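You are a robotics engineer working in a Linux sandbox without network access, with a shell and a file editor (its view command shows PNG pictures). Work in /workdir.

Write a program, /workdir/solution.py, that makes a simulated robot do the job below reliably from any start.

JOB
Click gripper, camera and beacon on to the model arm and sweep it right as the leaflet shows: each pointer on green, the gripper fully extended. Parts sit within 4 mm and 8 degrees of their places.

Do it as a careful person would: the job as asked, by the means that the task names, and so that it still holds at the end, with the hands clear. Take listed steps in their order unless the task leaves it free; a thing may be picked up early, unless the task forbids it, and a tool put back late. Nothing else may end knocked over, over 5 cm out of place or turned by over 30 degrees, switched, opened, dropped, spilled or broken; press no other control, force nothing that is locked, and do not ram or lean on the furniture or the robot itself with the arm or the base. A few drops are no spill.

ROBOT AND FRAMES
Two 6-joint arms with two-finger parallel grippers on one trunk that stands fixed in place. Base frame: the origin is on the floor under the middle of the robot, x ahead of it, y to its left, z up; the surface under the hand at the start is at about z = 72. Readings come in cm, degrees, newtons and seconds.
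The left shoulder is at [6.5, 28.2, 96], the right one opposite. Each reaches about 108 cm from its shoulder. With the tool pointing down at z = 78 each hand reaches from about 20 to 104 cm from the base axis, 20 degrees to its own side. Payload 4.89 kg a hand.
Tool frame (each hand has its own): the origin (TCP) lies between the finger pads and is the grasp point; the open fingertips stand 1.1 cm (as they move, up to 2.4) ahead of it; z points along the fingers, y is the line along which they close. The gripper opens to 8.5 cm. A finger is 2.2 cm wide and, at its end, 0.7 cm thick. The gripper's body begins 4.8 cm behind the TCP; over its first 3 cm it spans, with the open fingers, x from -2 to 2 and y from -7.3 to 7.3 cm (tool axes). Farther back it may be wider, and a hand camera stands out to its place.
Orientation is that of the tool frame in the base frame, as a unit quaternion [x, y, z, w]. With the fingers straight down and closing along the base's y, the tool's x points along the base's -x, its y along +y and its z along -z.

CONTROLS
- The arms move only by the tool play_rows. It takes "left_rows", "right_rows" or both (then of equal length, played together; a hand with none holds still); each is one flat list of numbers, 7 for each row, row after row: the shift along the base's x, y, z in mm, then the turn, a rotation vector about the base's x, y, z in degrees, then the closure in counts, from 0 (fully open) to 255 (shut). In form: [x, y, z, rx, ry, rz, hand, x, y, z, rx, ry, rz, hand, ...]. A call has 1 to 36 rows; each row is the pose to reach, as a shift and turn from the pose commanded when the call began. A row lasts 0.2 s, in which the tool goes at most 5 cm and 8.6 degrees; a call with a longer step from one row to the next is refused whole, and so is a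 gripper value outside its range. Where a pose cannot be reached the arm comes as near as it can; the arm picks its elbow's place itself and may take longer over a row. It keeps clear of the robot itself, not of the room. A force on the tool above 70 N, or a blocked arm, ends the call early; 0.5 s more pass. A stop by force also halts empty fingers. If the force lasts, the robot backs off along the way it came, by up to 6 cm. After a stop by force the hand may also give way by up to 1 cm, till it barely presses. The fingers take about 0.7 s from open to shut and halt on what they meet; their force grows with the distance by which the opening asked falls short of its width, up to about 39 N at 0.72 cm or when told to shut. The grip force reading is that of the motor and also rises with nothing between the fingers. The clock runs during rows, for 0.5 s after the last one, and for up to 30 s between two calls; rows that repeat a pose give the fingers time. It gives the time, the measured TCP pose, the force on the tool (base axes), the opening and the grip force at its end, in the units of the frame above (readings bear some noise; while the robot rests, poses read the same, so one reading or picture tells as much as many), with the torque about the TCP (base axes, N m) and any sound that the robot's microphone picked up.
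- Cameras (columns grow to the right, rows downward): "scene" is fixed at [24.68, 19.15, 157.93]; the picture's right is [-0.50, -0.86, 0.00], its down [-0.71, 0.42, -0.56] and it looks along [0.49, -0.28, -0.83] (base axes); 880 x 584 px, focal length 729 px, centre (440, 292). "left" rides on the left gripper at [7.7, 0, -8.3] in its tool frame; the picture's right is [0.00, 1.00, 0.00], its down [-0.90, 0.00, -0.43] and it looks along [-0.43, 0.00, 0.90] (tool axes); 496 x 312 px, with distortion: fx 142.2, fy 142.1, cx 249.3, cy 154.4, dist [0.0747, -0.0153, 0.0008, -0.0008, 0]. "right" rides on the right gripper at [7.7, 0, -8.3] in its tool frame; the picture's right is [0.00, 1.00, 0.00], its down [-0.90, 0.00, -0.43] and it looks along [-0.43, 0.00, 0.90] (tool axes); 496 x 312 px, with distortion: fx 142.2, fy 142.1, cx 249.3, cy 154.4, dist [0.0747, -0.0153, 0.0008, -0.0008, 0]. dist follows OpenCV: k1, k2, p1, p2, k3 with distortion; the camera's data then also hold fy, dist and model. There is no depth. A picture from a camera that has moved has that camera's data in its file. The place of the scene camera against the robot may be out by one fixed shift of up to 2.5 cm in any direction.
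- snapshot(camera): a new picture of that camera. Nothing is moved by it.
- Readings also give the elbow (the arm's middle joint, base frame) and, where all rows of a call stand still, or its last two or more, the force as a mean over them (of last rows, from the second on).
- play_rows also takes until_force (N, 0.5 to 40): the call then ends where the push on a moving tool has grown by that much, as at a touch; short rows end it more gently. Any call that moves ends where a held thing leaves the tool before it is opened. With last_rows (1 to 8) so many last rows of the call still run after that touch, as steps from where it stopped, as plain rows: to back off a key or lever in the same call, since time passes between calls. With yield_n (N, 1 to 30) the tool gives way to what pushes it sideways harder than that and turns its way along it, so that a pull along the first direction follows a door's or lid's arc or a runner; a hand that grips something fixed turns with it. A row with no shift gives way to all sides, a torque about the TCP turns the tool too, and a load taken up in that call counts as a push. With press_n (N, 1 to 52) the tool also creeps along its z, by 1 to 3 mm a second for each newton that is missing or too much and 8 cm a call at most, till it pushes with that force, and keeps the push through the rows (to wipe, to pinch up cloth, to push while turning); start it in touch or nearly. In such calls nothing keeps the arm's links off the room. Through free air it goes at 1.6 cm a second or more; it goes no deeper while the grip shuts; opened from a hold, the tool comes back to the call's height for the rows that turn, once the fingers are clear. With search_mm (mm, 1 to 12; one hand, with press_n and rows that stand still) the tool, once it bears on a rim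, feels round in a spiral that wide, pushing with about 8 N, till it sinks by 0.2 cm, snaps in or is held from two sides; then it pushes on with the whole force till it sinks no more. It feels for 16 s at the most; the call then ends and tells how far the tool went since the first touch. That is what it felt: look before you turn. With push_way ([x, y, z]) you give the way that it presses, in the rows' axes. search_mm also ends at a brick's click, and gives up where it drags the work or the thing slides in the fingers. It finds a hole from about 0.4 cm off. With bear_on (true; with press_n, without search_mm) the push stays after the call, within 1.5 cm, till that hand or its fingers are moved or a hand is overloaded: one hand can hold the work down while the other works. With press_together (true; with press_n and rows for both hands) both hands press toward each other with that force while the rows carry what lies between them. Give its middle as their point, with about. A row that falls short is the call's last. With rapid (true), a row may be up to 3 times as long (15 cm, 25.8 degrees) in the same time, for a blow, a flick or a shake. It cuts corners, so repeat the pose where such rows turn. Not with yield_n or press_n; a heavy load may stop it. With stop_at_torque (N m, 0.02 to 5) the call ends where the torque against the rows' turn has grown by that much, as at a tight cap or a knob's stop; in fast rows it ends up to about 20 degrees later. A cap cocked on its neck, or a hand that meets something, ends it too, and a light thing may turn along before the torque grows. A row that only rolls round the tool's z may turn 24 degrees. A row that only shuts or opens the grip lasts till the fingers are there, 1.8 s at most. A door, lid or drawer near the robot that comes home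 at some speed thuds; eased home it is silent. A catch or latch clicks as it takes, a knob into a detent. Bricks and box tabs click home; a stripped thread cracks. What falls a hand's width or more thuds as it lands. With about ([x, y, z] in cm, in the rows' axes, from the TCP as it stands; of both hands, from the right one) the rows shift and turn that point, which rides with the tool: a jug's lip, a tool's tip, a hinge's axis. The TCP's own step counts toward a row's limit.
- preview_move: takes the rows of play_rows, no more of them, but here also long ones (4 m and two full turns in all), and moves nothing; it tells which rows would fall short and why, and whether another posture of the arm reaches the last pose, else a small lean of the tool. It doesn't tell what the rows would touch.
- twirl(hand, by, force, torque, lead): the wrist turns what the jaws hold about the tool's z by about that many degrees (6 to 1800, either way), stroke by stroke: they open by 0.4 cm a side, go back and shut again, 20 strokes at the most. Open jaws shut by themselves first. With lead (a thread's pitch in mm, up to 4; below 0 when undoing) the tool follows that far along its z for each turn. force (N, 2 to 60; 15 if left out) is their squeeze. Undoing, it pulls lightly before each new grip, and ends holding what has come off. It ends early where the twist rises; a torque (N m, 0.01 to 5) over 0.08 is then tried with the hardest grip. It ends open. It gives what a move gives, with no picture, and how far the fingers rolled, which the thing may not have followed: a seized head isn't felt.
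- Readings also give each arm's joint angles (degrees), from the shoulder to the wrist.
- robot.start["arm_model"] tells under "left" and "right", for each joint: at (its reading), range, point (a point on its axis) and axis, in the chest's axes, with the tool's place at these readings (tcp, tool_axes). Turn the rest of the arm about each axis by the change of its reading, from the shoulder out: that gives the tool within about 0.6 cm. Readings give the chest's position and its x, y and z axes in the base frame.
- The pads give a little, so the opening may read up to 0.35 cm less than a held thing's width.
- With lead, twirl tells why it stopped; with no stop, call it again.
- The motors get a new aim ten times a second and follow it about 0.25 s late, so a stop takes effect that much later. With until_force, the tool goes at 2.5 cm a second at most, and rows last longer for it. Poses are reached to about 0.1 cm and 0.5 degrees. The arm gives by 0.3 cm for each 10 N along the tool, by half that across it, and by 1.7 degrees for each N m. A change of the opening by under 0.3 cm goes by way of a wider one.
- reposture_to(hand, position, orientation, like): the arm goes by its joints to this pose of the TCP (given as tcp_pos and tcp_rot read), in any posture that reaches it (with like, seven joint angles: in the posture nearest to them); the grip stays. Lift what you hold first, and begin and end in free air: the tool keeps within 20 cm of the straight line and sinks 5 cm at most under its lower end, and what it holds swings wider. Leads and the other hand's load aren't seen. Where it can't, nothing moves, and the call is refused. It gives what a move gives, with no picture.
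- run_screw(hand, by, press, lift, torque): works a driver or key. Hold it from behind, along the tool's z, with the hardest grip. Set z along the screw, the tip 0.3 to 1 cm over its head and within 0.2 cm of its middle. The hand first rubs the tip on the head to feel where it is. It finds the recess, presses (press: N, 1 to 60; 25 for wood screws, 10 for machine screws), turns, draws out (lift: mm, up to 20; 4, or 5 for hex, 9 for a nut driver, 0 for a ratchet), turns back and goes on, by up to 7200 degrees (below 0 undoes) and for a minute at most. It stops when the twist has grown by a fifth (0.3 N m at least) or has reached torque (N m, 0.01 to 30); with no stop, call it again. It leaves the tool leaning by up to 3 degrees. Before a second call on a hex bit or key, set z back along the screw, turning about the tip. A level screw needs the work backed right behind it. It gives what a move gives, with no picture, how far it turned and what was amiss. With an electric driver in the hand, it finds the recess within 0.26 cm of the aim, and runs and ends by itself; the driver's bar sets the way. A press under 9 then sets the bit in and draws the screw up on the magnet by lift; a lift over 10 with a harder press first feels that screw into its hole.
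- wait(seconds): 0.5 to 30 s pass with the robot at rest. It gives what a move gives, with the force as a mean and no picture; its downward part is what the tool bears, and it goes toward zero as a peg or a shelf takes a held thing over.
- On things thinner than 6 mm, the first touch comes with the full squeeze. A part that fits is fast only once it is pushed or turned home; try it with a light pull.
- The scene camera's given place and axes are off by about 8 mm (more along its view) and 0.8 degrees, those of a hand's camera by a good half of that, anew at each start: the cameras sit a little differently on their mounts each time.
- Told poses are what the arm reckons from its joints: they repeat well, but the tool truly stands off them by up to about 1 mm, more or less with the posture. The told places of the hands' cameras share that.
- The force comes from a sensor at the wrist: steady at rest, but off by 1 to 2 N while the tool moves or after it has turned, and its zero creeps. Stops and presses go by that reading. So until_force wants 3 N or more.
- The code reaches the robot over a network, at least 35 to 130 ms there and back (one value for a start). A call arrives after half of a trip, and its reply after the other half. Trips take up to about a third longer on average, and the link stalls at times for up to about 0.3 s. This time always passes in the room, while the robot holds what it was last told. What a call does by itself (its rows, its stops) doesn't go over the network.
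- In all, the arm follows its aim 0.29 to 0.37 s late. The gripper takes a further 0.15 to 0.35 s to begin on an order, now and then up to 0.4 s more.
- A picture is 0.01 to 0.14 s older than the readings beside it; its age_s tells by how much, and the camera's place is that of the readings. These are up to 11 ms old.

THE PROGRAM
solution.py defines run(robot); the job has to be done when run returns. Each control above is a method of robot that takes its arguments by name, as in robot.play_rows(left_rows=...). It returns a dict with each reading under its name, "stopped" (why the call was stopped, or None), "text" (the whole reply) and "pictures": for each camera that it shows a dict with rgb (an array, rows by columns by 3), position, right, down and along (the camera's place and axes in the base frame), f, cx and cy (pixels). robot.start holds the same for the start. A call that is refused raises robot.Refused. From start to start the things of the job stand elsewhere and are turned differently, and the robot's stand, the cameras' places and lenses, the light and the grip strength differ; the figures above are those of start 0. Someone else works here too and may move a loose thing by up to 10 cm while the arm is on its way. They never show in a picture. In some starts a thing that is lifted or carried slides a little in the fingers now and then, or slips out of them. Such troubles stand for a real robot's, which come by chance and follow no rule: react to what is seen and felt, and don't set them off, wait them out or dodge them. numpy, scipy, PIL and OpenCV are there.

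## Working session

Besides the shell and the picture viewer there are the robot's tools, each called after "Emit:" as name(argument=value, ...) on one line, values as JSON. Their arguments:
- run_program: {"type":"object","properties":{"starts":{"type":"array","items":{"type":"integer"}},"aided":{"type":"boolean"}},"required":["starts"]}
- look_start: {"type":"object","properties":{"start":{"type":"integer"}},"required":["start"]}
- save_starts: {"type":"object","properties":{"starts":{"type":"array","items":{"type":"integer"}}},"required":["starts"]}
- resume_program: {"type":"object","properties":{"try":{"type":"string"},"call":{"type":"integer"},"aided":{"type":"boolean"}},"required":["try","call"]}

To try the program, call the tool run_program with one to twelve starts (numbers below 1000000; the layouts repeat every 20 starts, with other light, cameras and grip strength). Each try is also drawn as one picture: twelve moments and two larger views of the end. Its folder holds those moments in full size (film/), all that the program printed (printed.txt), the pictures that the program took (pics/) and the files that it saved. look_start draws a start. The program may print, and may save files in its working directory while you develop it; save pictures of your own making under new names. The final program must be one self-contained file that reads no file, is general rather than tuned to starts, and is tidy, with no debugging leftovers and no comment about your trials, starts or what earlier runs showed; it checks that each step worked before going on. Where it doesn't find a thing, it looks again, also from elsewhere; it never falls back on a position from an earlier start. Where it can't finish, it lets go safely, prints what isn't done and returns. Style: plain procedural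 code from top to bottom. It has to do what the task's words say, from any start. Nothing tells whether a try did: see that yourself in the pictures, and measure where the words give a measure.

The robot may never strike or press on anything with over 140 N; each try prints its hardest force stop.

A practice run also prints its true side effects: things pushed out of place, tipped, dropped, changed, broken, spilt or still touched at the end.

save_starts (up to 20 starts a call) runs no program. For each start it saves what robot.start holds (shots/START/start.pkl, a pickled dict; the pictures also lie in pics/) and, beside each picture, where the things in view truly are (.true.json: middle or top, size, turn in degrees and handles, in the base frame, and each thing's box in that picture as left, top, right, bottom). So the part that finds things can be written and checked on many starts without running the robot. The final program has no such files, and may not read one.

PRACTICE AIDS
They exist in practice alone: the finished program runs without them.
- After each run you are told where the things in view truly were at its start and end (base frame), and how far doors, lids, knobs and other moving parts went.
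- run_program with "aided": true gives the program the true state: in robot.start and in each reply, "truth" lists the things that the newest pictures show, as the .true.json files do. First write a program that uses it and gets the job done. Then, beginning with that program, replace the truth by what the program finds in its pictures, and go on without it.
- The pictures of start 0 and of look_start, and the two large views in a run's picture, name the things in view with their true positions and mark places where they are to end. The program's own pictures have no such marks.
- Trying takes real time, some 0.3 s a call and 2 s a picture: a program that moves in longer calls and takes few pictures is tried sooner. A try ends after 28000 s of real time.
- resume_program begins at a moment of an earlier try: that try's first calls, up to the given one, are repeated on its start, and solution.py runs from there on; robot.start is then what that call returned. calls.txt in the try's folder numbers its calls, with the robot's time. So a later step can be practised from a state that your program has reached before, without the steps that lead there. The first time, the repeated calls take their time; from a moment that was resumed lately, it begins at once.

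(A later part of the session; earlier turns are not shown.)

Emit:
run_program(starts=[230,231,232,233,234,235,236,237,238,239,240,241])

```text
start 230: the program ran to its end; ended at 637 s after 261 calls; force stops 0; side effects: none; picture: runs/036_start230/film.png
truly, at the start (base frame, cm): beacon middle [69.0, 31.0, 73.9], turned -3.0 degrees; model gripper middle [75.4, 7.7, 74.2], turned -113.0 degrees; model camera middle [80.7, 15.0, 73.9], turned 124.0 degrees; turret middle [77.5, -3.7, 81.0], turned to -45.0 degrees (shut -45.0, open 0.0); parts block middle [73.5, 22.3, 72.6], turned -90.0 degrees; upper arm middle [82.8, 1.6, 82.5], turned to -90.0 degrees (shut -90.0, open 45.0); slide middle [90.2, 9.0, 86.9], slid to -0.0 (shut 0.0, open 3.0); wrist middle [90.8, 9.6, 84.7], turned to 90.0 degrees (shut -30.0, open 90.0)
truly, at the end (base frame, cm): beacon middle [72.7, 0.8, 75.1], turned -103.0 degrees; model gripper middle [77.5, -23.4, 93.2], turned 0.0 degrees; model camera middle [77.5, -18.2, 97.7], turned 180.0 degrees; slide middle [77.5, -20.8, 93.9], slid to 3.0 (shut 0.0, open 3.0); wrist middle [77.5, -16.0, 95.9], turned to 43.3 degrees (shut -30.0, open 90.0); forearm middle [77.5, -12.2, 94.9], turned to 46.0 degrees (shut 0.0, open 110.0); upper arm middle [77.5, -5.7, 89.8], turned to 15.4 degrees (shut -90.0, open 45.0)
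truly, parts that move: turret turns from -45 (shut) to 0 (open) degrees: -45 at the start, -45 to 0 on the way, -0 at the end; upper arm turns from -90 (shut) to 45 (open) degrees: -90 at the start, -90 to 15.4 on the way, 15.4 at the end; slide slides from 0 (shut) to 30 (open) mm: -0 at the start, -0 to 30 on the way, 30 at the end; wrist turns from -30 (shut) to 90 (open) degrees: 90 at the start, 43.3 to 90 on the way, 43.3 at the end; forearm turns from 0 (shut) to 110 (open) degrees: -0 at the start, -0 to 46.3 on the way, 46 at the end
Done.

start 231: the program ran to its end; ended at 686 s after 274 calls; force stops 0; side effects: none; picture: runs/036_start231/film.png
truly, at the start (base frame, cm): beacon middle [76.2, 19.7, 73.9], turned -144.0 degrees; model gripper middle [56.0, -16.0, 74.2], turned -1.0 degrees; model camera middle [67.4, -1.5, 73.9], turned 104.0 degrees; turret middle [72.5, -18.7, 81.0], turned to -45.0 degrees (shut -45.0, open 0.0); upper arm middle [77.8, -13.4, 82.5], turned to -90.0 degrees (shut -90.0, open 45.0); parts block middle [69.6, 4.9, 72.6], turned -82.0 degrees; slide middle [85.2, -6.0, 86.9], slid to -0.0 (shut 0.0, open 3.0); wrist middle [85.8, -5.4, 84.7], turned to 90.0 degrees (shut -30.0, open 90.0); forearm middle [84.0, -7.2, 82.5], turned to -0.0 degrees (shut 0.0, open 110.0)
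truly, at the end (base frame, cm): beacon middle [67.7, -14.2, 75.1], turned 68.0 degrees; model gripper middle [72.3, -38.4, 93.2], turned 180.0 degrees; model camera middle [72.4, -33.3, 97.6], turned 180.0 degrees; wrist middle [72.4, -31.1, 95.9], turned to 43.6 degrees (shut -30.0, open 90.0); forearm middle [72.4, -27.2, 94.9], turned to 45.7 degrees (shut 0.0, open 110.0); slide middle [72.3, -35.9, 93.8], slid to 3.0 (shut 0.0, open 3.0); upper arm middle [72.5, -20.7, 89.7], turned to 15.6 degrees (shut -90.0, open 45.0); turret middle [72.5, -18.7, 81.0], turned to -0.5 degrees (shut -45.0, open 0.0)
truly, parts that move: turret turns from -45 (shut) to 0 (open) degrees: -45 at the start, -45 to -0 on the way, -0.5 at the end; upper arm turns from -90 (shut) to 45 (open) degrees: -90 at the start, -90 to 15.6 on the way, 15.6 at the end; slide slides from 0 (shut) to 30 (open) mm: -0 at the start, -0 to 30 on the way, 30 at the end; wrist turns from -30 (shut) to 90 (open) degrees: 90 at the start, 43.6 to 90 on the way, 43.6 at the end; forearm turns from 0 (shut) to 110 (open) degrees: -0 at the start, -0 to 46.7 on the way, 45.7 at the end
Done.

start 232: the program ran to its end; ended at 719 s after 291 calls; force stops 0; side effects: none; picture: runs/036_start232/film.png
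truly, at the start (base frame, cm): beacon middle [60.3, 31.2, 73.9], turned 144.0 degrees; model gripper middle [56.5, 19.2, 74.2], turned -156.0 degrees; model camera middle [61.3, 24.1, 73.9], turned -157.0 degrees; turret middle [72.5, 1.3, 81.0], turned to -45.0 degrees (shut -45.0, open 0.0); upper arm middle [77.8, 6.6, 82.5], turned to -90.0 degrees (shut -90.0, open 45.0); slide middle [85.2, 14.0, 86.9], slid to -0.0 (shut 0.0, open 3.0); forearm middle [84.0, 12.8, 82.5], turned to -0.0 degrees (shut 0.0, open 110.0); wrist middle [85.8, 14.6, 84.7], turned to 90.0 degrees (shut -30.0, open 90.0); parts block middle [68.5, 27.3, 72.6], turned -90.0 degrees
truly, at the end (base frame, cm): beacon middle [67.7, 5.8, 75.1], turned 76.0 degrees; model gripper middle [72.4, -18.1, 92.9], turned 0.0 degrees; model camera middle [72.4, -13.2, 97.6], turned 0.0 degrees; slide middle [72.4, -15.6, 93.6], slid to 3.0 (shut 0.0, open 3.0); wrist middle [72.5, -10.9, 96.0], turned to 47.7 degrees (shut -30.0, open 90.0); forearm middle [72.5, -7.1, 95.1], turned to 44.9 degrees (shut 0.0, open 110.0); parts block middle [68.5, 27.3, 72.6], turned -90.0 degrees; upper arm middle [72.5, -0.7, 89.8], turned to 15.2 degrees (shut -90.0, open 45.0)
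truly, parts that move: turret turns from -45 (shut) to 0 (open) degrees: -45 at the start, -45 to -0 on the way, -0.2 at the end; upper arm turns from -90 (shut) to 45 (open) degrees: -90 at the start, -90 to 15.2 on the way, 15.2 at the end; slide slides from 0 (shut) to 30 (open) mm: -0 at the start, -0 to 30 on the way, 30 at the end; forearm turns from 0 (shut) to 110 (open) degrees: -0 at the start, -0 to 46.3 on the way, 44.9 at the end; wrist turns from -30 (shut) to 90 (open) degrees: 90 at the start, 47.7 to 90 on the way, 47.7 at the end
Done.

start 233: the program ran to its end; ended at 698 s after 292 calls; force stops 0; side effects: none; picture: runs/036_start233/film.png
truly, at the start (base frame, cm): beacon middle [83.1, 29.2, 73.9], turned -36.0 degrees; model gripper middle [60.6, 2.2, 74.2], turned 97.0 degrees; model camera middle [78.5, 19.9, 73.9], turned -79.0 degrees; turret middle [77.5, 1.3, 81.0], turned to -45.0 degrees (shut -45.0, open 0.0); parts block middle [73.5, 27.3, 72.6], turned -90.0 degrees; upper arm middle [82.8, 6.6, 82.5], turned to -90.0 degrees (shut -90.0, open 45.0); slide middle [90.2, 14.0, 86.9], slid to -0.0 (shut 0.0, open 3.0)
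truly, at the end (base frame, cm): beacon middle [72.7, 5.8, 75.1], turned -4.0 degrees; model gripper middle [77.5, -18.2, 94.0], turned -180.0 degrees; model camera middle [77.5, -12.9, 98.2], turned -180.0 degrees; slide middle [77.5, -15.6, 94.6], slid to 3.0 (shut 0.0, open 3.0); wrist middle [77.5, -10.7, 96.4], turned to 43.9 degrees (shut -30.0, open 90.0); forearm middle [77.5, -7.0, 95.3], turned to 43.4 degrees (shut 0.0, open 110.0); parts block middle [73.5, 27.3, 72.6], turned -90.0 degrees
truly, parts that move: turret turns from -45 (shut) to 0 (open) degrees: -45 at the start, -45 to 0 on the way, -0 at the end; upper arm turns from -90 (shut) to 45 (open) degrees: -90 at the start, -90 to 15 on the way, 15 at the end; slide slides from 0 (shut) to 30 (open) mm: -0 at the start, -0 to 30 on the way, 30 at the end; wrist turns from -30 (shut) to 90 (open) degrees: 90 at the start, 43.9 to 90 on the way, 43.9 at the end; forearm turns from 0 (shut) to 110 (open) degrees: -0 at the start, -0 to 45.7 on the way, 43.4 at the end
Done.

start 234: the program ran to its end; ended at 655 s after 265 calls; force stops 0; side effects: none; picture: runs/036_start234/film.png
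truly, at the start (base frame, cm): beacon middle [53.5, 21.9, 73.9], turned 48.0 degrees; model gripper middle [59.9, 9.6, 74.2], turned -139.0 degrees; model camera middle [73.0, 13.2, 73.9], turned -20.0 degrees; turret middle [72.5, -3.7, 81.0], turned to -45.0 degrees (shut -45.0, open 0.0); upper arm middle [77.8, 1.6, 82.5], turned to -90.0 degrees (shut -90.0, open 45.0); parts block middle [72.6, 19.3, 72.6], turned -121.0 degrees; slide middle [85.2, 9.0, 86.9], slid to -0.0 (shut 0.0, open 3.0); forearm middle [84.0, 7.8, 82.5], turned to -0.0 degrees (shut 0.0, open 110.0); wrist middle [85.8, 9.6, 84.7], turned to 90.0 degrees (shut -30.0, open 90.0); arm leaflet middle [93.1, 15.0, 85.3], turned -82.0 degrees
truly, at the end (base frame, cm): beacon middle [67.7, 0.8, 75.1], turned 136.0 degrees; model gripper middle [72.4, -23.3, 93.0], turned 180.0 degrees; model camera middle [72.4, -18.3, 97.5], turned 180.0 degrees; slide middle [72.4, -20.8, 93.7], slid to 3.0 (shut 0.0, open 3.0); wrist middle [72.4, -16.1, 95.8], turned to 44.2 degrees (shut -30.0, open 90.0); forearm middle [72.5, -12.2, 94.9], turned to 46.2 degrees (shut 0.0, open 110.0); upper arm middle [72.5, -5.7, 89.8], turned to 15.4 degrees (shut -90.0, open 45.0)
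truly, parts that move: turret turns from -45 (shut) to 0 (open) degrees: -45 at the start, -45 to -0 on the way, -0.3 at the end; upper arm turns from -90 (shut) to 45 (open) degrees: -90 at the start, -90 to 15.4 on the way, 15.4 at the end; slide slides from 0 (shut) to 30 (open) mm: -0 at the start, -0 to 30 on the way, 30 at the end; forearm turns from 0 (shut) to 110 (open) degrees: -0 at the start, -0 to 46.8 on the way, 46.2 at the end; wrist turns from -30 (shut) to 90 (open) degrees: 90 at the start, 44.2 to 90 on the way, 44.2 at the end
Done.

start 235: the program ran to its end; ended at 706 s after 272 calls; force stops 0; side effects: none; picture: runs/036_start235/film.png
truly, at the start (base frame, cm): beacon middle [72.0, 14.0, 73.9], turned -20.0 degrees; model gripper middle [47.9, -16.1, 74.2], turned 157.0 degrees; model camera middle [58.6, 2.5, 73.9], turned 13.0 degrees; parts block middle [63.5, 12.3, 72.6], turned -90.0 degrees; turret middle [67.5, -13.7, 81.0], turned to -45.0 degrees (shut -45.0, open 0.0); slide middle [80.2, -1.0, 86.9], slid to -0.0 (shut 0.0, open 3.0); upper arm middle [72.8, -8.4, 82.5], turned to -90.0 degrees (shut -90.0, open 45.0); wrist middle [80.8, -0.4, 84.7], turned to 90.0 degrees (shut -30.0, open 90.0); forearm middle [79.0, -2.2, 82.5], turned to -0.0 degrees (shut 0.0, open 110.0); arm leaflet middle [91.4, 13.0, 85.3], turned -75.0 degrees
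truly, at the end (base frame, cm): beacon middle [62.7, -9.2, 75.1], turned -19.0 degrees; model gripper middle [67.5, -33.0, 93.6], turned 0.0 degrees; model camera middle [67.5, -27.9, 98.1], turned 180.0 degrees; wrist middle [67.5, -25.7, 96.3], turned to 45.7 degrees (shut -30.0, open 90.0); slide middle [67.5, -30.5, 94.3], slid to 3.0 (shut 0.0, open 3.0); forearm middle [67.5, -21.9, 95.2], turned to 44.1 degrees (shut 0.0, open 110.0); upper arm middle [67.5, -15.6, 89.8], turned to 14.6 degrees (shut -90.0, open 45.0); turret middle [67.5, -13.7, 81.0], turned to -0.1 degrees (shut -45.0, open 0.0); parts block middle [63.5, 12.3, 72.6], turned -90.0 degrees
truly, parts that move: turret turns from -45 (shut) to 0 (open) degrees: -45 at the start, -45 to 0 on the way, -0.1 at the end; slide slides from 0 (shut) to 30 (open) mm: -0 at the start, -0 to 30 on the way, 30 at the end; upper arm turns from -90 (shut) to 45 (open) degrees: -90 at the start, -90 to 14.6 on the way, 14.6 at the end; wrist turns from -30 (shut) to 90 (open) degrees: 90 at the start, 45.7 to 90 on the way, 45.7 at the end; forearm turns from 0 (shut) to 110 (open) degrees: -0 at the start, -0 to 45.4 on the way, 44.1 at the end
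Done.

start 236: the program ran to its end; ended at 704 s after 276 calls; force stops 0; side effects: none; picture: runs/036_start236/film.png
truly, at the start (base frame, cm): beacon middle [76.5, 23.7, 73.9], turned -138.0 degrees; model gripper middle [63.2, 7.6, 74.2], turned 41.0 degrees; model camera middle [65.2, 24.9, 73.9], turned -174.0 degrees; parts block middle [62.1, 23.2, 72.6], turned -58.0 degrees; turret middle [77.5, -3.7, 81.0], turned to -45.0 degrees (shut -45.0, open 0.0); upper arm middle [82.8, 1.6, 82.5], turned to -90.0 degrees (shut -90.0, open 45.0)
truly, at the end (base frame, cm): beacon middle [72.7, 0.8, 75.1], turned -167.0 degrees; model gripper middle [77.2, -23.1, 94.3], turned 179.0 degrees; model camera middle [77.3, -17.7, 98.4], turned 179.0 degrees; slide middle [77.3, -20.5, 94.8], slid to 3.0 (shut 0.0, open 3.0); wrist middle [77.3, -15.6, 96.6], turned to 43.4 degrees (shut -30.0, open 90.0); parts block middle [62.1, 23.2, 72.6], turned -58.0 degrees; forearm middle [77.4, -11.8, 95.3], turned to 43.4 degrees (shut 0.0, open 110.0); upper arm middle [77.5, -5.6, 89.8], turned to 14.4 degrees (shut -90.0, open 45.0)
truly, parts that move: turret turns from -45 (shut) to 0 (open) degrees: -45 at the start, -45 to 0 on the way, -0.8 at the end; upper arm turns from -90 (shut) to 45 (open) degrees: -90 at the start, -90 to 14.4 on the way, 14.4 at the end; slide slides from 0 (shut) to 30 (open) mm: -0 at the start, -0 to 30 on the way, 30 at the end; wrist turns from -30 (shut) to 90 (open) degrees: 90 at the start, 43.4 to 90 on the way, 43.4 at the end; forearm turns from 0 (shut) to 110 (open) degrees: -0 at the start, -0 to 45.8 on the way, 43.4 at the end
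Done.

start 237: the program ran to its end; ended at 667 s after 267 calls; force stops 0; side effects: none; picture: runs/036_start237/film.png
truly, at the start (base frame, cm): beacon middle [70.7, 15.9, 73.1], turned -42.0 degrees; model gripper middle [73.4, -1.2, 74.2], turned -118.0 degrees; model camera middle [74.6, 3.7, 73.9], turned 99.0 degrees; turret middle [72.5, -13.7, 81.0], turned to -45.0 degrees (shut -45.0, open 0.0); upper arm middle [77.8, -8.4, 82.5], turned to -90.0 degrees (shut -90.0, open 45.0); arm leaflet middle [96.9, 17.1, 85.3], turned -75.0 degrees; slide middle [85.2, -1.0, 86.9], slid to -0.0 (shut 0.0, open 3.0); parts block middle [64.2, 8.1, 72.6], turned -91.0 degrees; forearm middle [84.0, -2.2, 82.5], turned to -0.0 degrees (shut 0.0, open 110.0); wrist middle [85.8, -0.4, 84.7], turned to 90.0 degrees (shut -30.0, open 90.0)
truly, at the end (base frame, cm): beacon middle [67.7, -9.2, 75.1], turned -171.0 degrees; model gripper middle [72.4, -33.2, 92.9], turned 0.0 degrees; model camera middle [72.4, -28.2, 97.6], turned 180.0 degrees; wrist middle [72.4, -26.0, 95.9], turned to 45.9 degrees (shut -30.0, open 90.0); slide middle [72.4, -30.7, 93.7], slid to 3.0 (shut 0.0, open 3.0); forearm middle [72.5, -22.2, 95.0], turned to 45.6 degrees (shut 0.0, open 110.0); upper arm middle [72.5, -15.7, 89.8], turned to 15.2 degrees (shut -90.0, open 45.0); turret middle [72.5, -13.7, 81.0], turned to -0.3 degrees (shut -45.0, open 0.0); parts block middle [64.2, 8.1, 72.6], turned -91.0 degrees
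truly, parts that move: turret turns from -45 (shut) to 0 (open) degrees: -45 at the start, -45 to 0 on the way, -0.3 at the end; upper arm turns from -90 (shut) to 45 (open) degrees: -90 at the start, -90 to 15.2 on the way, 15.2 at the end; slide slides from 0 (shut) to 30 (open) mm: -0 at the start, -0 to 30 on the way, 30 at the end; forearm turns from 0 (shut) to 110 (open) degrees: -0 at the start, -0 to 46.6 on the way, 45.6 at the end; wrist turns from -30 (shut) to 90 (open) degrees: 90 at the start, 45.9 to 90 on the way, 45.9 at the end
Done.

start 238: the program ran to its end; ended at 656 s after 263 calls; force stops 0; side effects: none; picture: runs/036_start238/film.png
truly, at the start (base frame, cm): beacon middle [70.3, 28.6, 73.9], turned 47.0 degrees; model gripper middle [61.3, 12.2, 74.2], turned -154.0 degrees; model camera middle [81.2, 14.8, 73.9], turned 3.0 degrees; turret middle [72.5, -3.7, 81.0], turned to -45.0 degrees (shut -45.0, open 0.0); upper arm middle [77.8, 1.6, 82.5], turned to -90.0 degrees (shut -90.0, open 45.0); slide middle [85.2, 9.0, 86.9], slid to -0.0 (shut 0.0, open 3.0); wrist middle [85.8, 9.6, 84.7], turned to 90.0 degrees (shut -30.0, open 90.0); parts block middle [77.3, 13.8, 72.6], turned -109.0 degrees; forearm middle [84.0, 7.8, 82.5], turned to -0.0 degrees (shut 0.0, open 110.0); arm leaflet middle [95.4, 17.4, 85.3], turned -91.0 degrees
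truly, at the end (base frame, cm): beacon middle [67.7, 0.8, 75.1], turned 45.0 degrees; model gripper middle [72.4, -23.2, 93.3], turned 180.0 degrees; model camera middle [72.4, -18.1, 97.8], turned 180.0 degrees; slide middle [72.4, -20.7, 94.0], slid to 3.0 (shut 0.0, open 3.0); wrist middle [72.4, -15.9, 96.1], turned to 44.6 degrees (shut -30.0, open 90.0); forearm middle [72.5, -12.1, 95.0], turned to 45.4 degrees (shut 0.0, open 110.0); upper arm middle [72.5, -5.6, 89.8], turned to 15.0 degrees (shut -90.0, open 45.0)
truly, parts that move: turret turns from -45 (shut) to 0 (open) degrees: -45 at the start, -45 to 0 on the way, -0.3 at the end; upper arm turns from -90 (shut) to 45 (open) degrees: -90 at the start, -90 to 15 on the way, 15 at the end; slide slides from 0 (shut) to 30 (open) mm: -0 at the start, -0 to 30 on the way, 30 at the end; wrist turns from -30 (shut) to 90 (open) degrees: 90 at the start, 44.6 to 90 on the way, 44.6 at the end; forearm turns from 0 (shut) to 110 (open) degrees: -0 at the start, -0 to 46.3 on the way, 45.4 at the end
Done.

start 239: the program ran to its end; ended at 937 s after 405 calls; force stops 0; side effects: none; picture: runs/036_start239/film.png
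truly, at the start (base frame, cm): beacon middle [80.9, 14.3, 73.9], turned 143.0 degrees; model gripper middle [59.3, -16.8, 74.2], turned 69.0 degrees; model camera middle [77.8, -4.8, 73.9], turned 165.0 degrees; turret middle [77.5, -23.7, 81.0], turned to -45.0 degrees (shut -45.0, open 0.0); upper arm middle [82.8, -18.4, 82.5], turned to -90.0 degrees (shut -90.0, open 45.0); parts block middle [73.5, 2.3, 72.6], turned -90.0 degrees; slide middle [90.2, -11.0, 86.9], slid to -0.0 (shut 0.0, open 3.0); forearm middle [89.0, -12.2, 82.5], turned to -0.0 degrees (shut 0.0, open 110.0); wrist middle [90.8, -10.4, 84.7], turned to 90.0 degrees (shut -30.0, open 90.0)
truly, at the end (base frame, cm): beacon middle [72.7, -19.2, 75.1], turned -157.0 degrees; model gripper middle [77.5, -43.3, 93.2], turned -180.0 degrees; model camera middle [77.5, -38.2, 97.7], turned 0.0 degrees; forearm middle [77.5, -32.2, 95.0], turned to 45.2 degrees (shut 0.0, open 110.0); wrist middle [77.5, -36.0, 96.0], turned to 44.4 degrees (shut -30.0, open 90.0); upper arm middle [77.5, -25.7, 89.8], turned to 15.4 degrees (shut -90.0, open 45.0); slide middle [77.5, -40.8, 93.9], slid to 3.0 (shut 0.0, open 3.0); turret middle [77.5, -23.7, 81.0], turned to -0.1 degrees (shut -45.0, open 0.0)
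truly, parts that move: turret turns from -45 (shut) to 0 (open) degrees: -45 at the start, -45 to -0 on the way, -0.1 at the end; upper arm turns from -90 (shut) to 45 (open) degrees: -90 at the start, -90 to 15.4 on the way, 15.4 at the end; slide slides from 0 (shut) to 30 (open) mm: -0 at the start, -0 to 30 on the way, 30 at the end; forearm turns from 0 (shut) to 110 (open) degrees: -0 at the start, -0 to 46.2 on the way, 45.2 at the end; wrist turns from -30 (shut) to 90 (open) degrees: 90 at the start, 44.4 to 90 on the way, 44.4 at the end
Done.

start 240: the program ran to its end; ended at 644 s after 265 calls; force stops 0; side effects: none; picture: runs/036_start240/film.png
truly, at the start (base frame, cm): beacon middle [61.7, 14.3, 73.9], turned -30.0 degrees; model gripper middle [62.5, 3.1, 74.2], turned -49.0 degrees; model camera middle [77.6, 5.2, 73.9], turned 107.0 degrees; turret middle [72.5, -13.7, 81.0], turned to -45.0 degrees (shut -45.0, open 0.0); upper arm middle [77.8, -8.4, 82.5], turned to -90.0 degrees (shut -90.0, open 45.0); slide middle [85.2, -1.0, 86.9], slid to -0.0 (shut 0.0, open 3.0); forearm middle [84.0, -2.2, 82.5], turned to -0.0 degrees (shut 0.0, open 110.0); wrist middle [85.8, -0.4, 84.7], turned to 90.0 degrees (shut -30.0, open 90.0)
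truly, at the end (base frame, cm): beacon middle [67.7, -9.2, 75.1], turned 1.0 degrees; model gripper middle [72.5, -33.2, 93.0], turned 0.0 degrees; model camera middle [72.5, -28.2, 97.6], turned 180.0 degrees; wrist middle [72.5, -25.9, 96.0], turned to 46.4 degrees (shut -30.0, open 90.0); slide middle [72.5, -30.7, 93.8], slid to 3.0 (shut 0.0, open 3.0); forearm middle [72.5, -22.1, 95.1], turned to 45.1 degrees (shut 0.0, open 110.0); upper arm middle [72.5, -15.7, 89.8], turned to 15.2 degrees (shut -90.0, open 45.0); turret middle [72.5, -13.7, 81.0], turned to 0.0 degrees (shut -45.0, open 0.0)
truly, parts that move: turret turns from -45 (shut) to 0 (open) degrees: -45 at the start, -45 to 0 on the way, 0 at the end; upper arm turns from -90 (shut) to 45 (open) degrees: -90 at the start, -90 to 15.2 on the way, 15.2 at the end; slide slides from 0 (shut) to 30 (open) mm: -0 at the start, -0 to 30 on the way, 30 at the end; forearm turns from 0 (shut) to 110 (open) degrees: -0 at the start, -0 to 46.5 on the way, 45.1 at the end; wrist turns from -30 (shut) to 90 (open) degrees: 90 at the start, 46.4 to 90 on the way, 46.4 at the end
Done.

start 241: the program ran to its end; ended at 737 s after 289 calls; force stops 0; side effects: none; picture: runs/036_start241/film.png
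truly, at the start (base frame, cm): beacon middle [76.1, 21.6, 73.9], turned 85.0 degrees; model gripper middle [63.3, 12.9, 74.2], turned 27.0 degrees; model camera middle [71.2, 26.0, 73.9], turned -16.0 degrees; turret middle [67.5, 1.3, 81.0], turned to -45.0 degrees (shut -45.0, open 0.0); upper arm middle [72.8, 6.6, 82.5], turned to -90.0 degrees (shut -90.0, open 45.0); slide middle [80.2, 14.0, 86.9], slid to -0.0 (shut 0.0, open 3.0); forearm middle [79.0, 12.8, 82.5], turned to -0.0 degrees (shut 0.0, open 110.0); wrist middle [80.8, 14.6, 84.7], turned to 90.0 degrees (shut -30.0, open 90.0); parts block middle [63.5, 27.3, 72.6], turned -90.0 degrees
truly, at the end (base frame, cm): beacon middle [62.7, 5.8, 75.1], turned 81.0 degrees; model gripper middle [67.5, -18.3, 93.3], turned 180.0 degrees; model camera middle [67.5, -13.2, 97.7], turned 0.0 degrees; slide middle [67.5, -15.8, 94.0], slid to 3.0 (shut 0.0, open 3.0); wrist middle [67.5, -11.0, 96.0], turned to 43.1 degrees (shut -30.0, open 90.0); forearm middle [67.5, -7.2, 95.0], turned to 45.8 degrees (shut 0.0, open 110.0); parts block middle [63.5, 27.3, 72.6], turned -90.0 degrees; upper arm middle [67.5, -0.7, 89.8], turned to 15.2 degrees (shut -90.0, open 45.0); turret middle [67.5, 1.3, 81.0], turned to 0.0 degrees (shut -45.0, open 0.0)
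truly, parts that move: turret turns from -45 (shut) to 0 (open) degrees: -45 at the start, -45 to 0 on the way, 0 at the end; upper arm turns from -90 (shut) to 45 (open) degrees: -90 at the start, -90 to 15.2 on the way, 15.2 at the end; slide slides from 0 (shut) to 30 (open) mm: -0 at the start, -0 to 30 on the way, 30 at the end; forearm turns from 0 (shut) to 110 (open) degrees: -0 at the start, -0 to 46.3 on the way, 45.8 at the end; wrist turns from -30 (shut) to 90 (open) degrees: 90 at the start, 43.1 to 90 on the way, 43.1 at the end
Done.
```

```bash
cd /workdir; md5sum solution.py w/final_036.py; ls runs/036_start239 | head -30; ls runs/036_start239/pics | wc -l; cat runs/036_start239/printed.txt; cat w/sheet.py
```

```text
86dfe7cc9c196291d1e757fe5e180bde  solution.py
86dfe7cc9c196291d1e757fe5e180bde  w/final_036.py
calls.txt
film
film.png
pics
printed.txt
solution.py
234
Done.
import sys,glob,os
from PIL import Image,ImageDraw
d=sys.argv[1]; lo,hi=int(sys.argv[2]),int(sys.argv[3]); out=sys.argv[4]; sc=float(sys.argv[5]) if len(sys.argv)>5 else .7
fs=sorted(glob.glob(d+'/pics/*.png'),key=lambda f:int(os.path.basename(f).split('_')[0]))
fs=[f for f in fs if lo<=int(os.path.basename(f).split('_')[0])<=hi and 'scene' not in f]
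w,h=int(496*sc),int(312*sc); cols=max(1,1760//w)
W=Image.new('RGB',(w*cols,h*((len(fs)+cols-1)//cols)))
for k,f in enumerate(fs):
    i=Image.open(f).convert('RGB').resize((w,h),Image.BICUBIC); ImageDraw.Draw(i).text((3,3),os.path.basename(f)[:-4],fill=(255,0,0)); W.paste(i,((k%cols)*w,(k//cols)*h))
W.save(out); print(len(fs))
```

View /workdir/runs/036_start239/film.png

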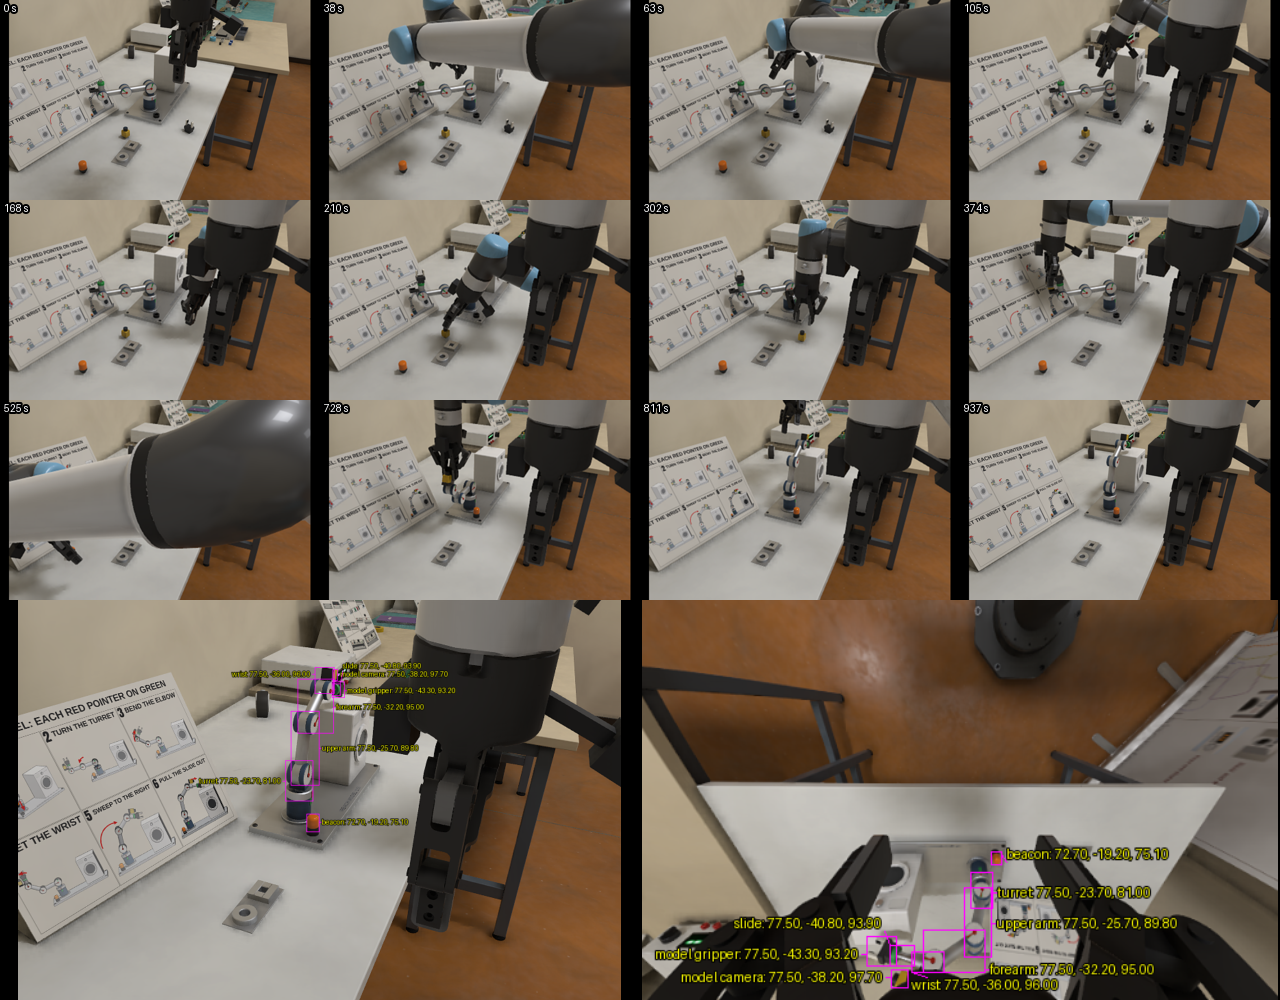

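```bash
cd /workdir; sed -n 60,260p runs/036_start239/calls.txt | awk '{printf "%s | ", $0; if (NR%4==0) print ""}'; ls runs/036_start239/pics | grep png | tr '\n' ' '
```

```text
60 157.2 s play_rows | 61 159.9 s play_rows | 62 160.0 s snapshot | 63 163.2 s play_rows | 
64 163.2 s snapshot | 65 165.4 s play_rows | 66 167.9 s play_rows | 67 173.8 s play_rows | 
68 173.9 s snapshot | 69 176.0 s play_rows | 70 176.1 s snapshot | 71 177.6 s play_rows | 
72 179.3 s play_rows | 73 180.9 s play_rows | 74 182.0 s play_rows | 75 183.8 s play_rows | 
76 185.1 s play_rows | 77 187.5 s play_rows | 78 189.8 s play_rows | 79 189.9 s snapshot | 
80 194.3 s play_rows | 81 194.3 s snapshot | 82 199.5 s play_rows | 83 199.6 s snapshot | 
84 205.3 s play_rows | 85 205.4 s snapshot | 86 210.3 s play_rows | 87 210.4 s snapshot | 
88 215.4 s play_rows | 89 215.5 s snapshot | 90 219.3 s play_rows | 91 225.3 s play_rows | 
92 228.9 s play_rows | 93 228.9 s snapshot | 94 232.1 s play_rows | 95 232.2 s snapshot | 
96 234.3 s play_rows | 97 236.9 s play_rows | 98 243.2 s play_rows | 99 247.3 s play_rows | 
100 247.4 s snapshot | 101 249.5 s play_rows | 102 249.6 s snapshot | 103 251.1 s play_rows | 
104 252.8 s play_rows | 105 254.3 s play_rows | 106 255.5 s play_rows | 107 256.6 s play_rows | 
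108 257.8 s play_rows | 109 259.9 s play_rows | 110 261.1 s play_rows | 111 261.1 s snapshot | 
112 262.6 s play_rows | 113 264.4 s play_rows | 114 265.9 s play_rows | 115 267.2 s play_rows | 
116 268.4 s play_rows | 117 269.5 s play_rows | 118 271.7 s play_rows | 119 272.8 s play_rows | 
120 272.9 s snapshot | 121 274.6 s play_rows | 122 276.1 s play_rows | 123 277.7 s play_rows | 
124 278.9 s play_rows | 125 280.0 s play_rows | 126 281.4 s play_rows | 127 282.5 s play_rows | 
128 284.6 s play_rows | 129 285.8 s play_rows | 130 285.8 s snapshot | 131 287.1 s play_rows | 
132 287.2 s snapshot | 133 289.3 s play_rows | 134 294.3 s play_rows | 135 294.4 s snapshot | 
136 298.0 s play_rows | 137 299.9 s play_rows | 138 302.3 s play_rows | 139 304.5 s play_rows | 
140 304.6 s snapshot | 141 309.2 s play_rows | 142 309.3 s snapshot | 143 315.3 s play_rows | 
144 318.5 s play_rows | 145 318.5 s snapshot | 146 322.1 s play_rows | 147 327.5 s play_rows | 
148 327.6 s snapshot | 149 330.7 s play_rows | 150 330.8 s snapshot | 151 332.8 s play_rows | 
152 335.3 s play_rows | 153 341.7 s play_rows | 154 343.9 s play_rows | 155 343.9 s snapshot | 
156 346.1 s play_rows | 157 346.1 s snapshot | 158 347.9 s play_rows | 159 349.4 s play_rows | 
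160 350.9 s play_rows | 161 352.1 s play_rows | 162 353.4 s play_rows | 163 354.6 s play_rows | 
164 355.7 s play_rows | 165 357.9 s play_rows | 166 359.0 s play_rows | 167 359.1 s snapshot | 
168 360.6 s play_rows | 169 362.2 s play_rows | 170 363.7 s play_rows | 171 365.1 s play_rows | 
172 366.2 s play_rows | 173 367.4 s play_rows | 174 368.5 s play_rows | 175 370.6 s play_rows | 
176 371.8 s play_rows | 177 371.9 s snapshot | 178 373.6 s play_rows | 179 375.1 s play_rows | 
180 376.7 s play_rows | 181 377.8 s play_rows | 182 379.0 s play_rows | 183 380.1 s play_rows | 
184 381.3 s play_rows | 185 383.4 s play_rows | 186 384.6 s play_rows | 187 384.6 s snapshot | 
188 385.9 s play_rows | 189 386.0 s snapshot | 190 388.1 s play_rows | 191 395.8 s play_rows | 
192 400.2 s play_rows | 193 400.2 s snapshot | 194 403.7 s play_rows | 195 406.0 s play_rows | 
196 408.3 s play_rows | 197 411.2 s play_rows | 198 417.3 s play_rows | 199 420.2 s play_rows | 
200 420.3 s snapshot | 201 423.3 s play_rows | 202 425.5 s play_rows | 203 427.2 s play_rows | 
204 429.2 s play_rows | 205 431.5 s play_rows | 206 433.9 s play_rows | 207 433.9 s snapshot | 
208 438.9 s play_rows | 209 439.0 s snapshot | 210 445.3 s play_rows | 211 446.4 s play_rows | 
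212 446.5 s snapshot | 213 450.6 s play_rows | 214 450.7 s snapshot | 215 454.4 s play_rows | 
216 454.5 s snapshot | 217 458.3 s play_rows | 218 458.4 s snapshot | 219 461.2 s play_rows | 
220 465.8 s play_rows | 221 465.9 s snapshot | 222 469.0 s play_rows | 223 469.1 s snapshot | 
224 471.1 s play_rows | 225 473.6 s play_rows | 226 479.4 s play_rows | 227 479.5 s snapshot | 
228 481.6 s play_rows | 229 481.7 s snapshot | 230 483.2 s play_rows | 231 484.9 s play_rows | 
232 486.7 s play_rows | 233 488.4 s play_rows | 234 490.3 s play_rows | 235 492.7 s play_rows | 
236 492.8 s snapshot | 237 497.8 s play_rows | 238 498.0 s snapshot | 239 503.1 s play_rows | 
240 503.2 s snapshot | 241 509.9 s play_rows | 242 515.0 s play_rows | 243 515.0 s snapshot | 
244 520.6 s play_rows | 245 520.6 s snapshot | 246 525.0 s play_rows | 247 525.1 s snapshot | 
248 527.4 s play_rows | 249 527.5 s snapshot | 250 531.2 s play_rows | 251 531.3 s snapshot | 
252 537.3 s play_rows | 253 541.2 s play_rows | 254 541.3 s snapshot | 255 544.2 s play_rows | 
256 550.1 s play_rows | 257 554.6 s play_rows | 258 554.7 s snapshot | 259 557.7 s play_rows | 
260 557.7 s snapshot | 000_left.png 000_right.png 000_scene.png 004_left.png 006_left.png 009_left.png 011_left.png 014_left.png 016_left.png 019_left.png 021_left.png 024_left.png 028_left.png 034_left.png 037_left.png 040_left.png 044_left.png 047_left.png 050_left.png 054_left.png 060_right.png 062_right.png 066_right.png 069_right.png 073_right.png 078_right.png 083_right.png 085_right.png 090_right.png 092_right.png 103_right.png 105_right.png 108_right.png 110_right.png 113_right.png 115_right.png 120_right.png 122_right.png 128_right.png 130_right.png 140_right.png 150_right.png 160_right.png 163_right.png 166_right.png 172_right.png 174_right.png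 178_right.png 181_right.png 183_right.png 189_right.png 191_right.png 202_right.png 212_right.png 223_right.png 225_right.png 230_right.png 238_right.png 245_right.png 247_right.png 251_right.png 253_right.png 255_right.png 257_right.png 260_right.png 263_right.png 267_right.png 269_right.png 276_right.png 279_right.png 281_right.png 284_left.png 286_left.png 289_left.png 291_left.png 293_left.png 296_left.png 301_left.png 303_left.png 307_left.png 309_left.png 318_left.png 321_left.png 325_left.png 328_left.png 338_left.png 340_left.png 343_left.png 349_right.png 358_right.png 361_right.png 364_right.png 369_right.png 379_right.png 381_right.png 384_right.png 390_right.png 403_right.png 405_right.png 408_right.png 411_right.png 420_right.png 422_right.png 424_right.png 426_right.png 429_right.png 431_right.png 433_right.png 435_right.png 437_right.png 439_right.png 441_right.png 444_right.png 447_right.png 449_right.png 452_right.png 455_right.png 
```

```bash
cd /workdir/w; python sheet.py ../runs/036_start239 105 190 a.png 0.85; python sheet.py ../runs/036_start239 191 282 b.png 0.85
```

```text
20
20
```

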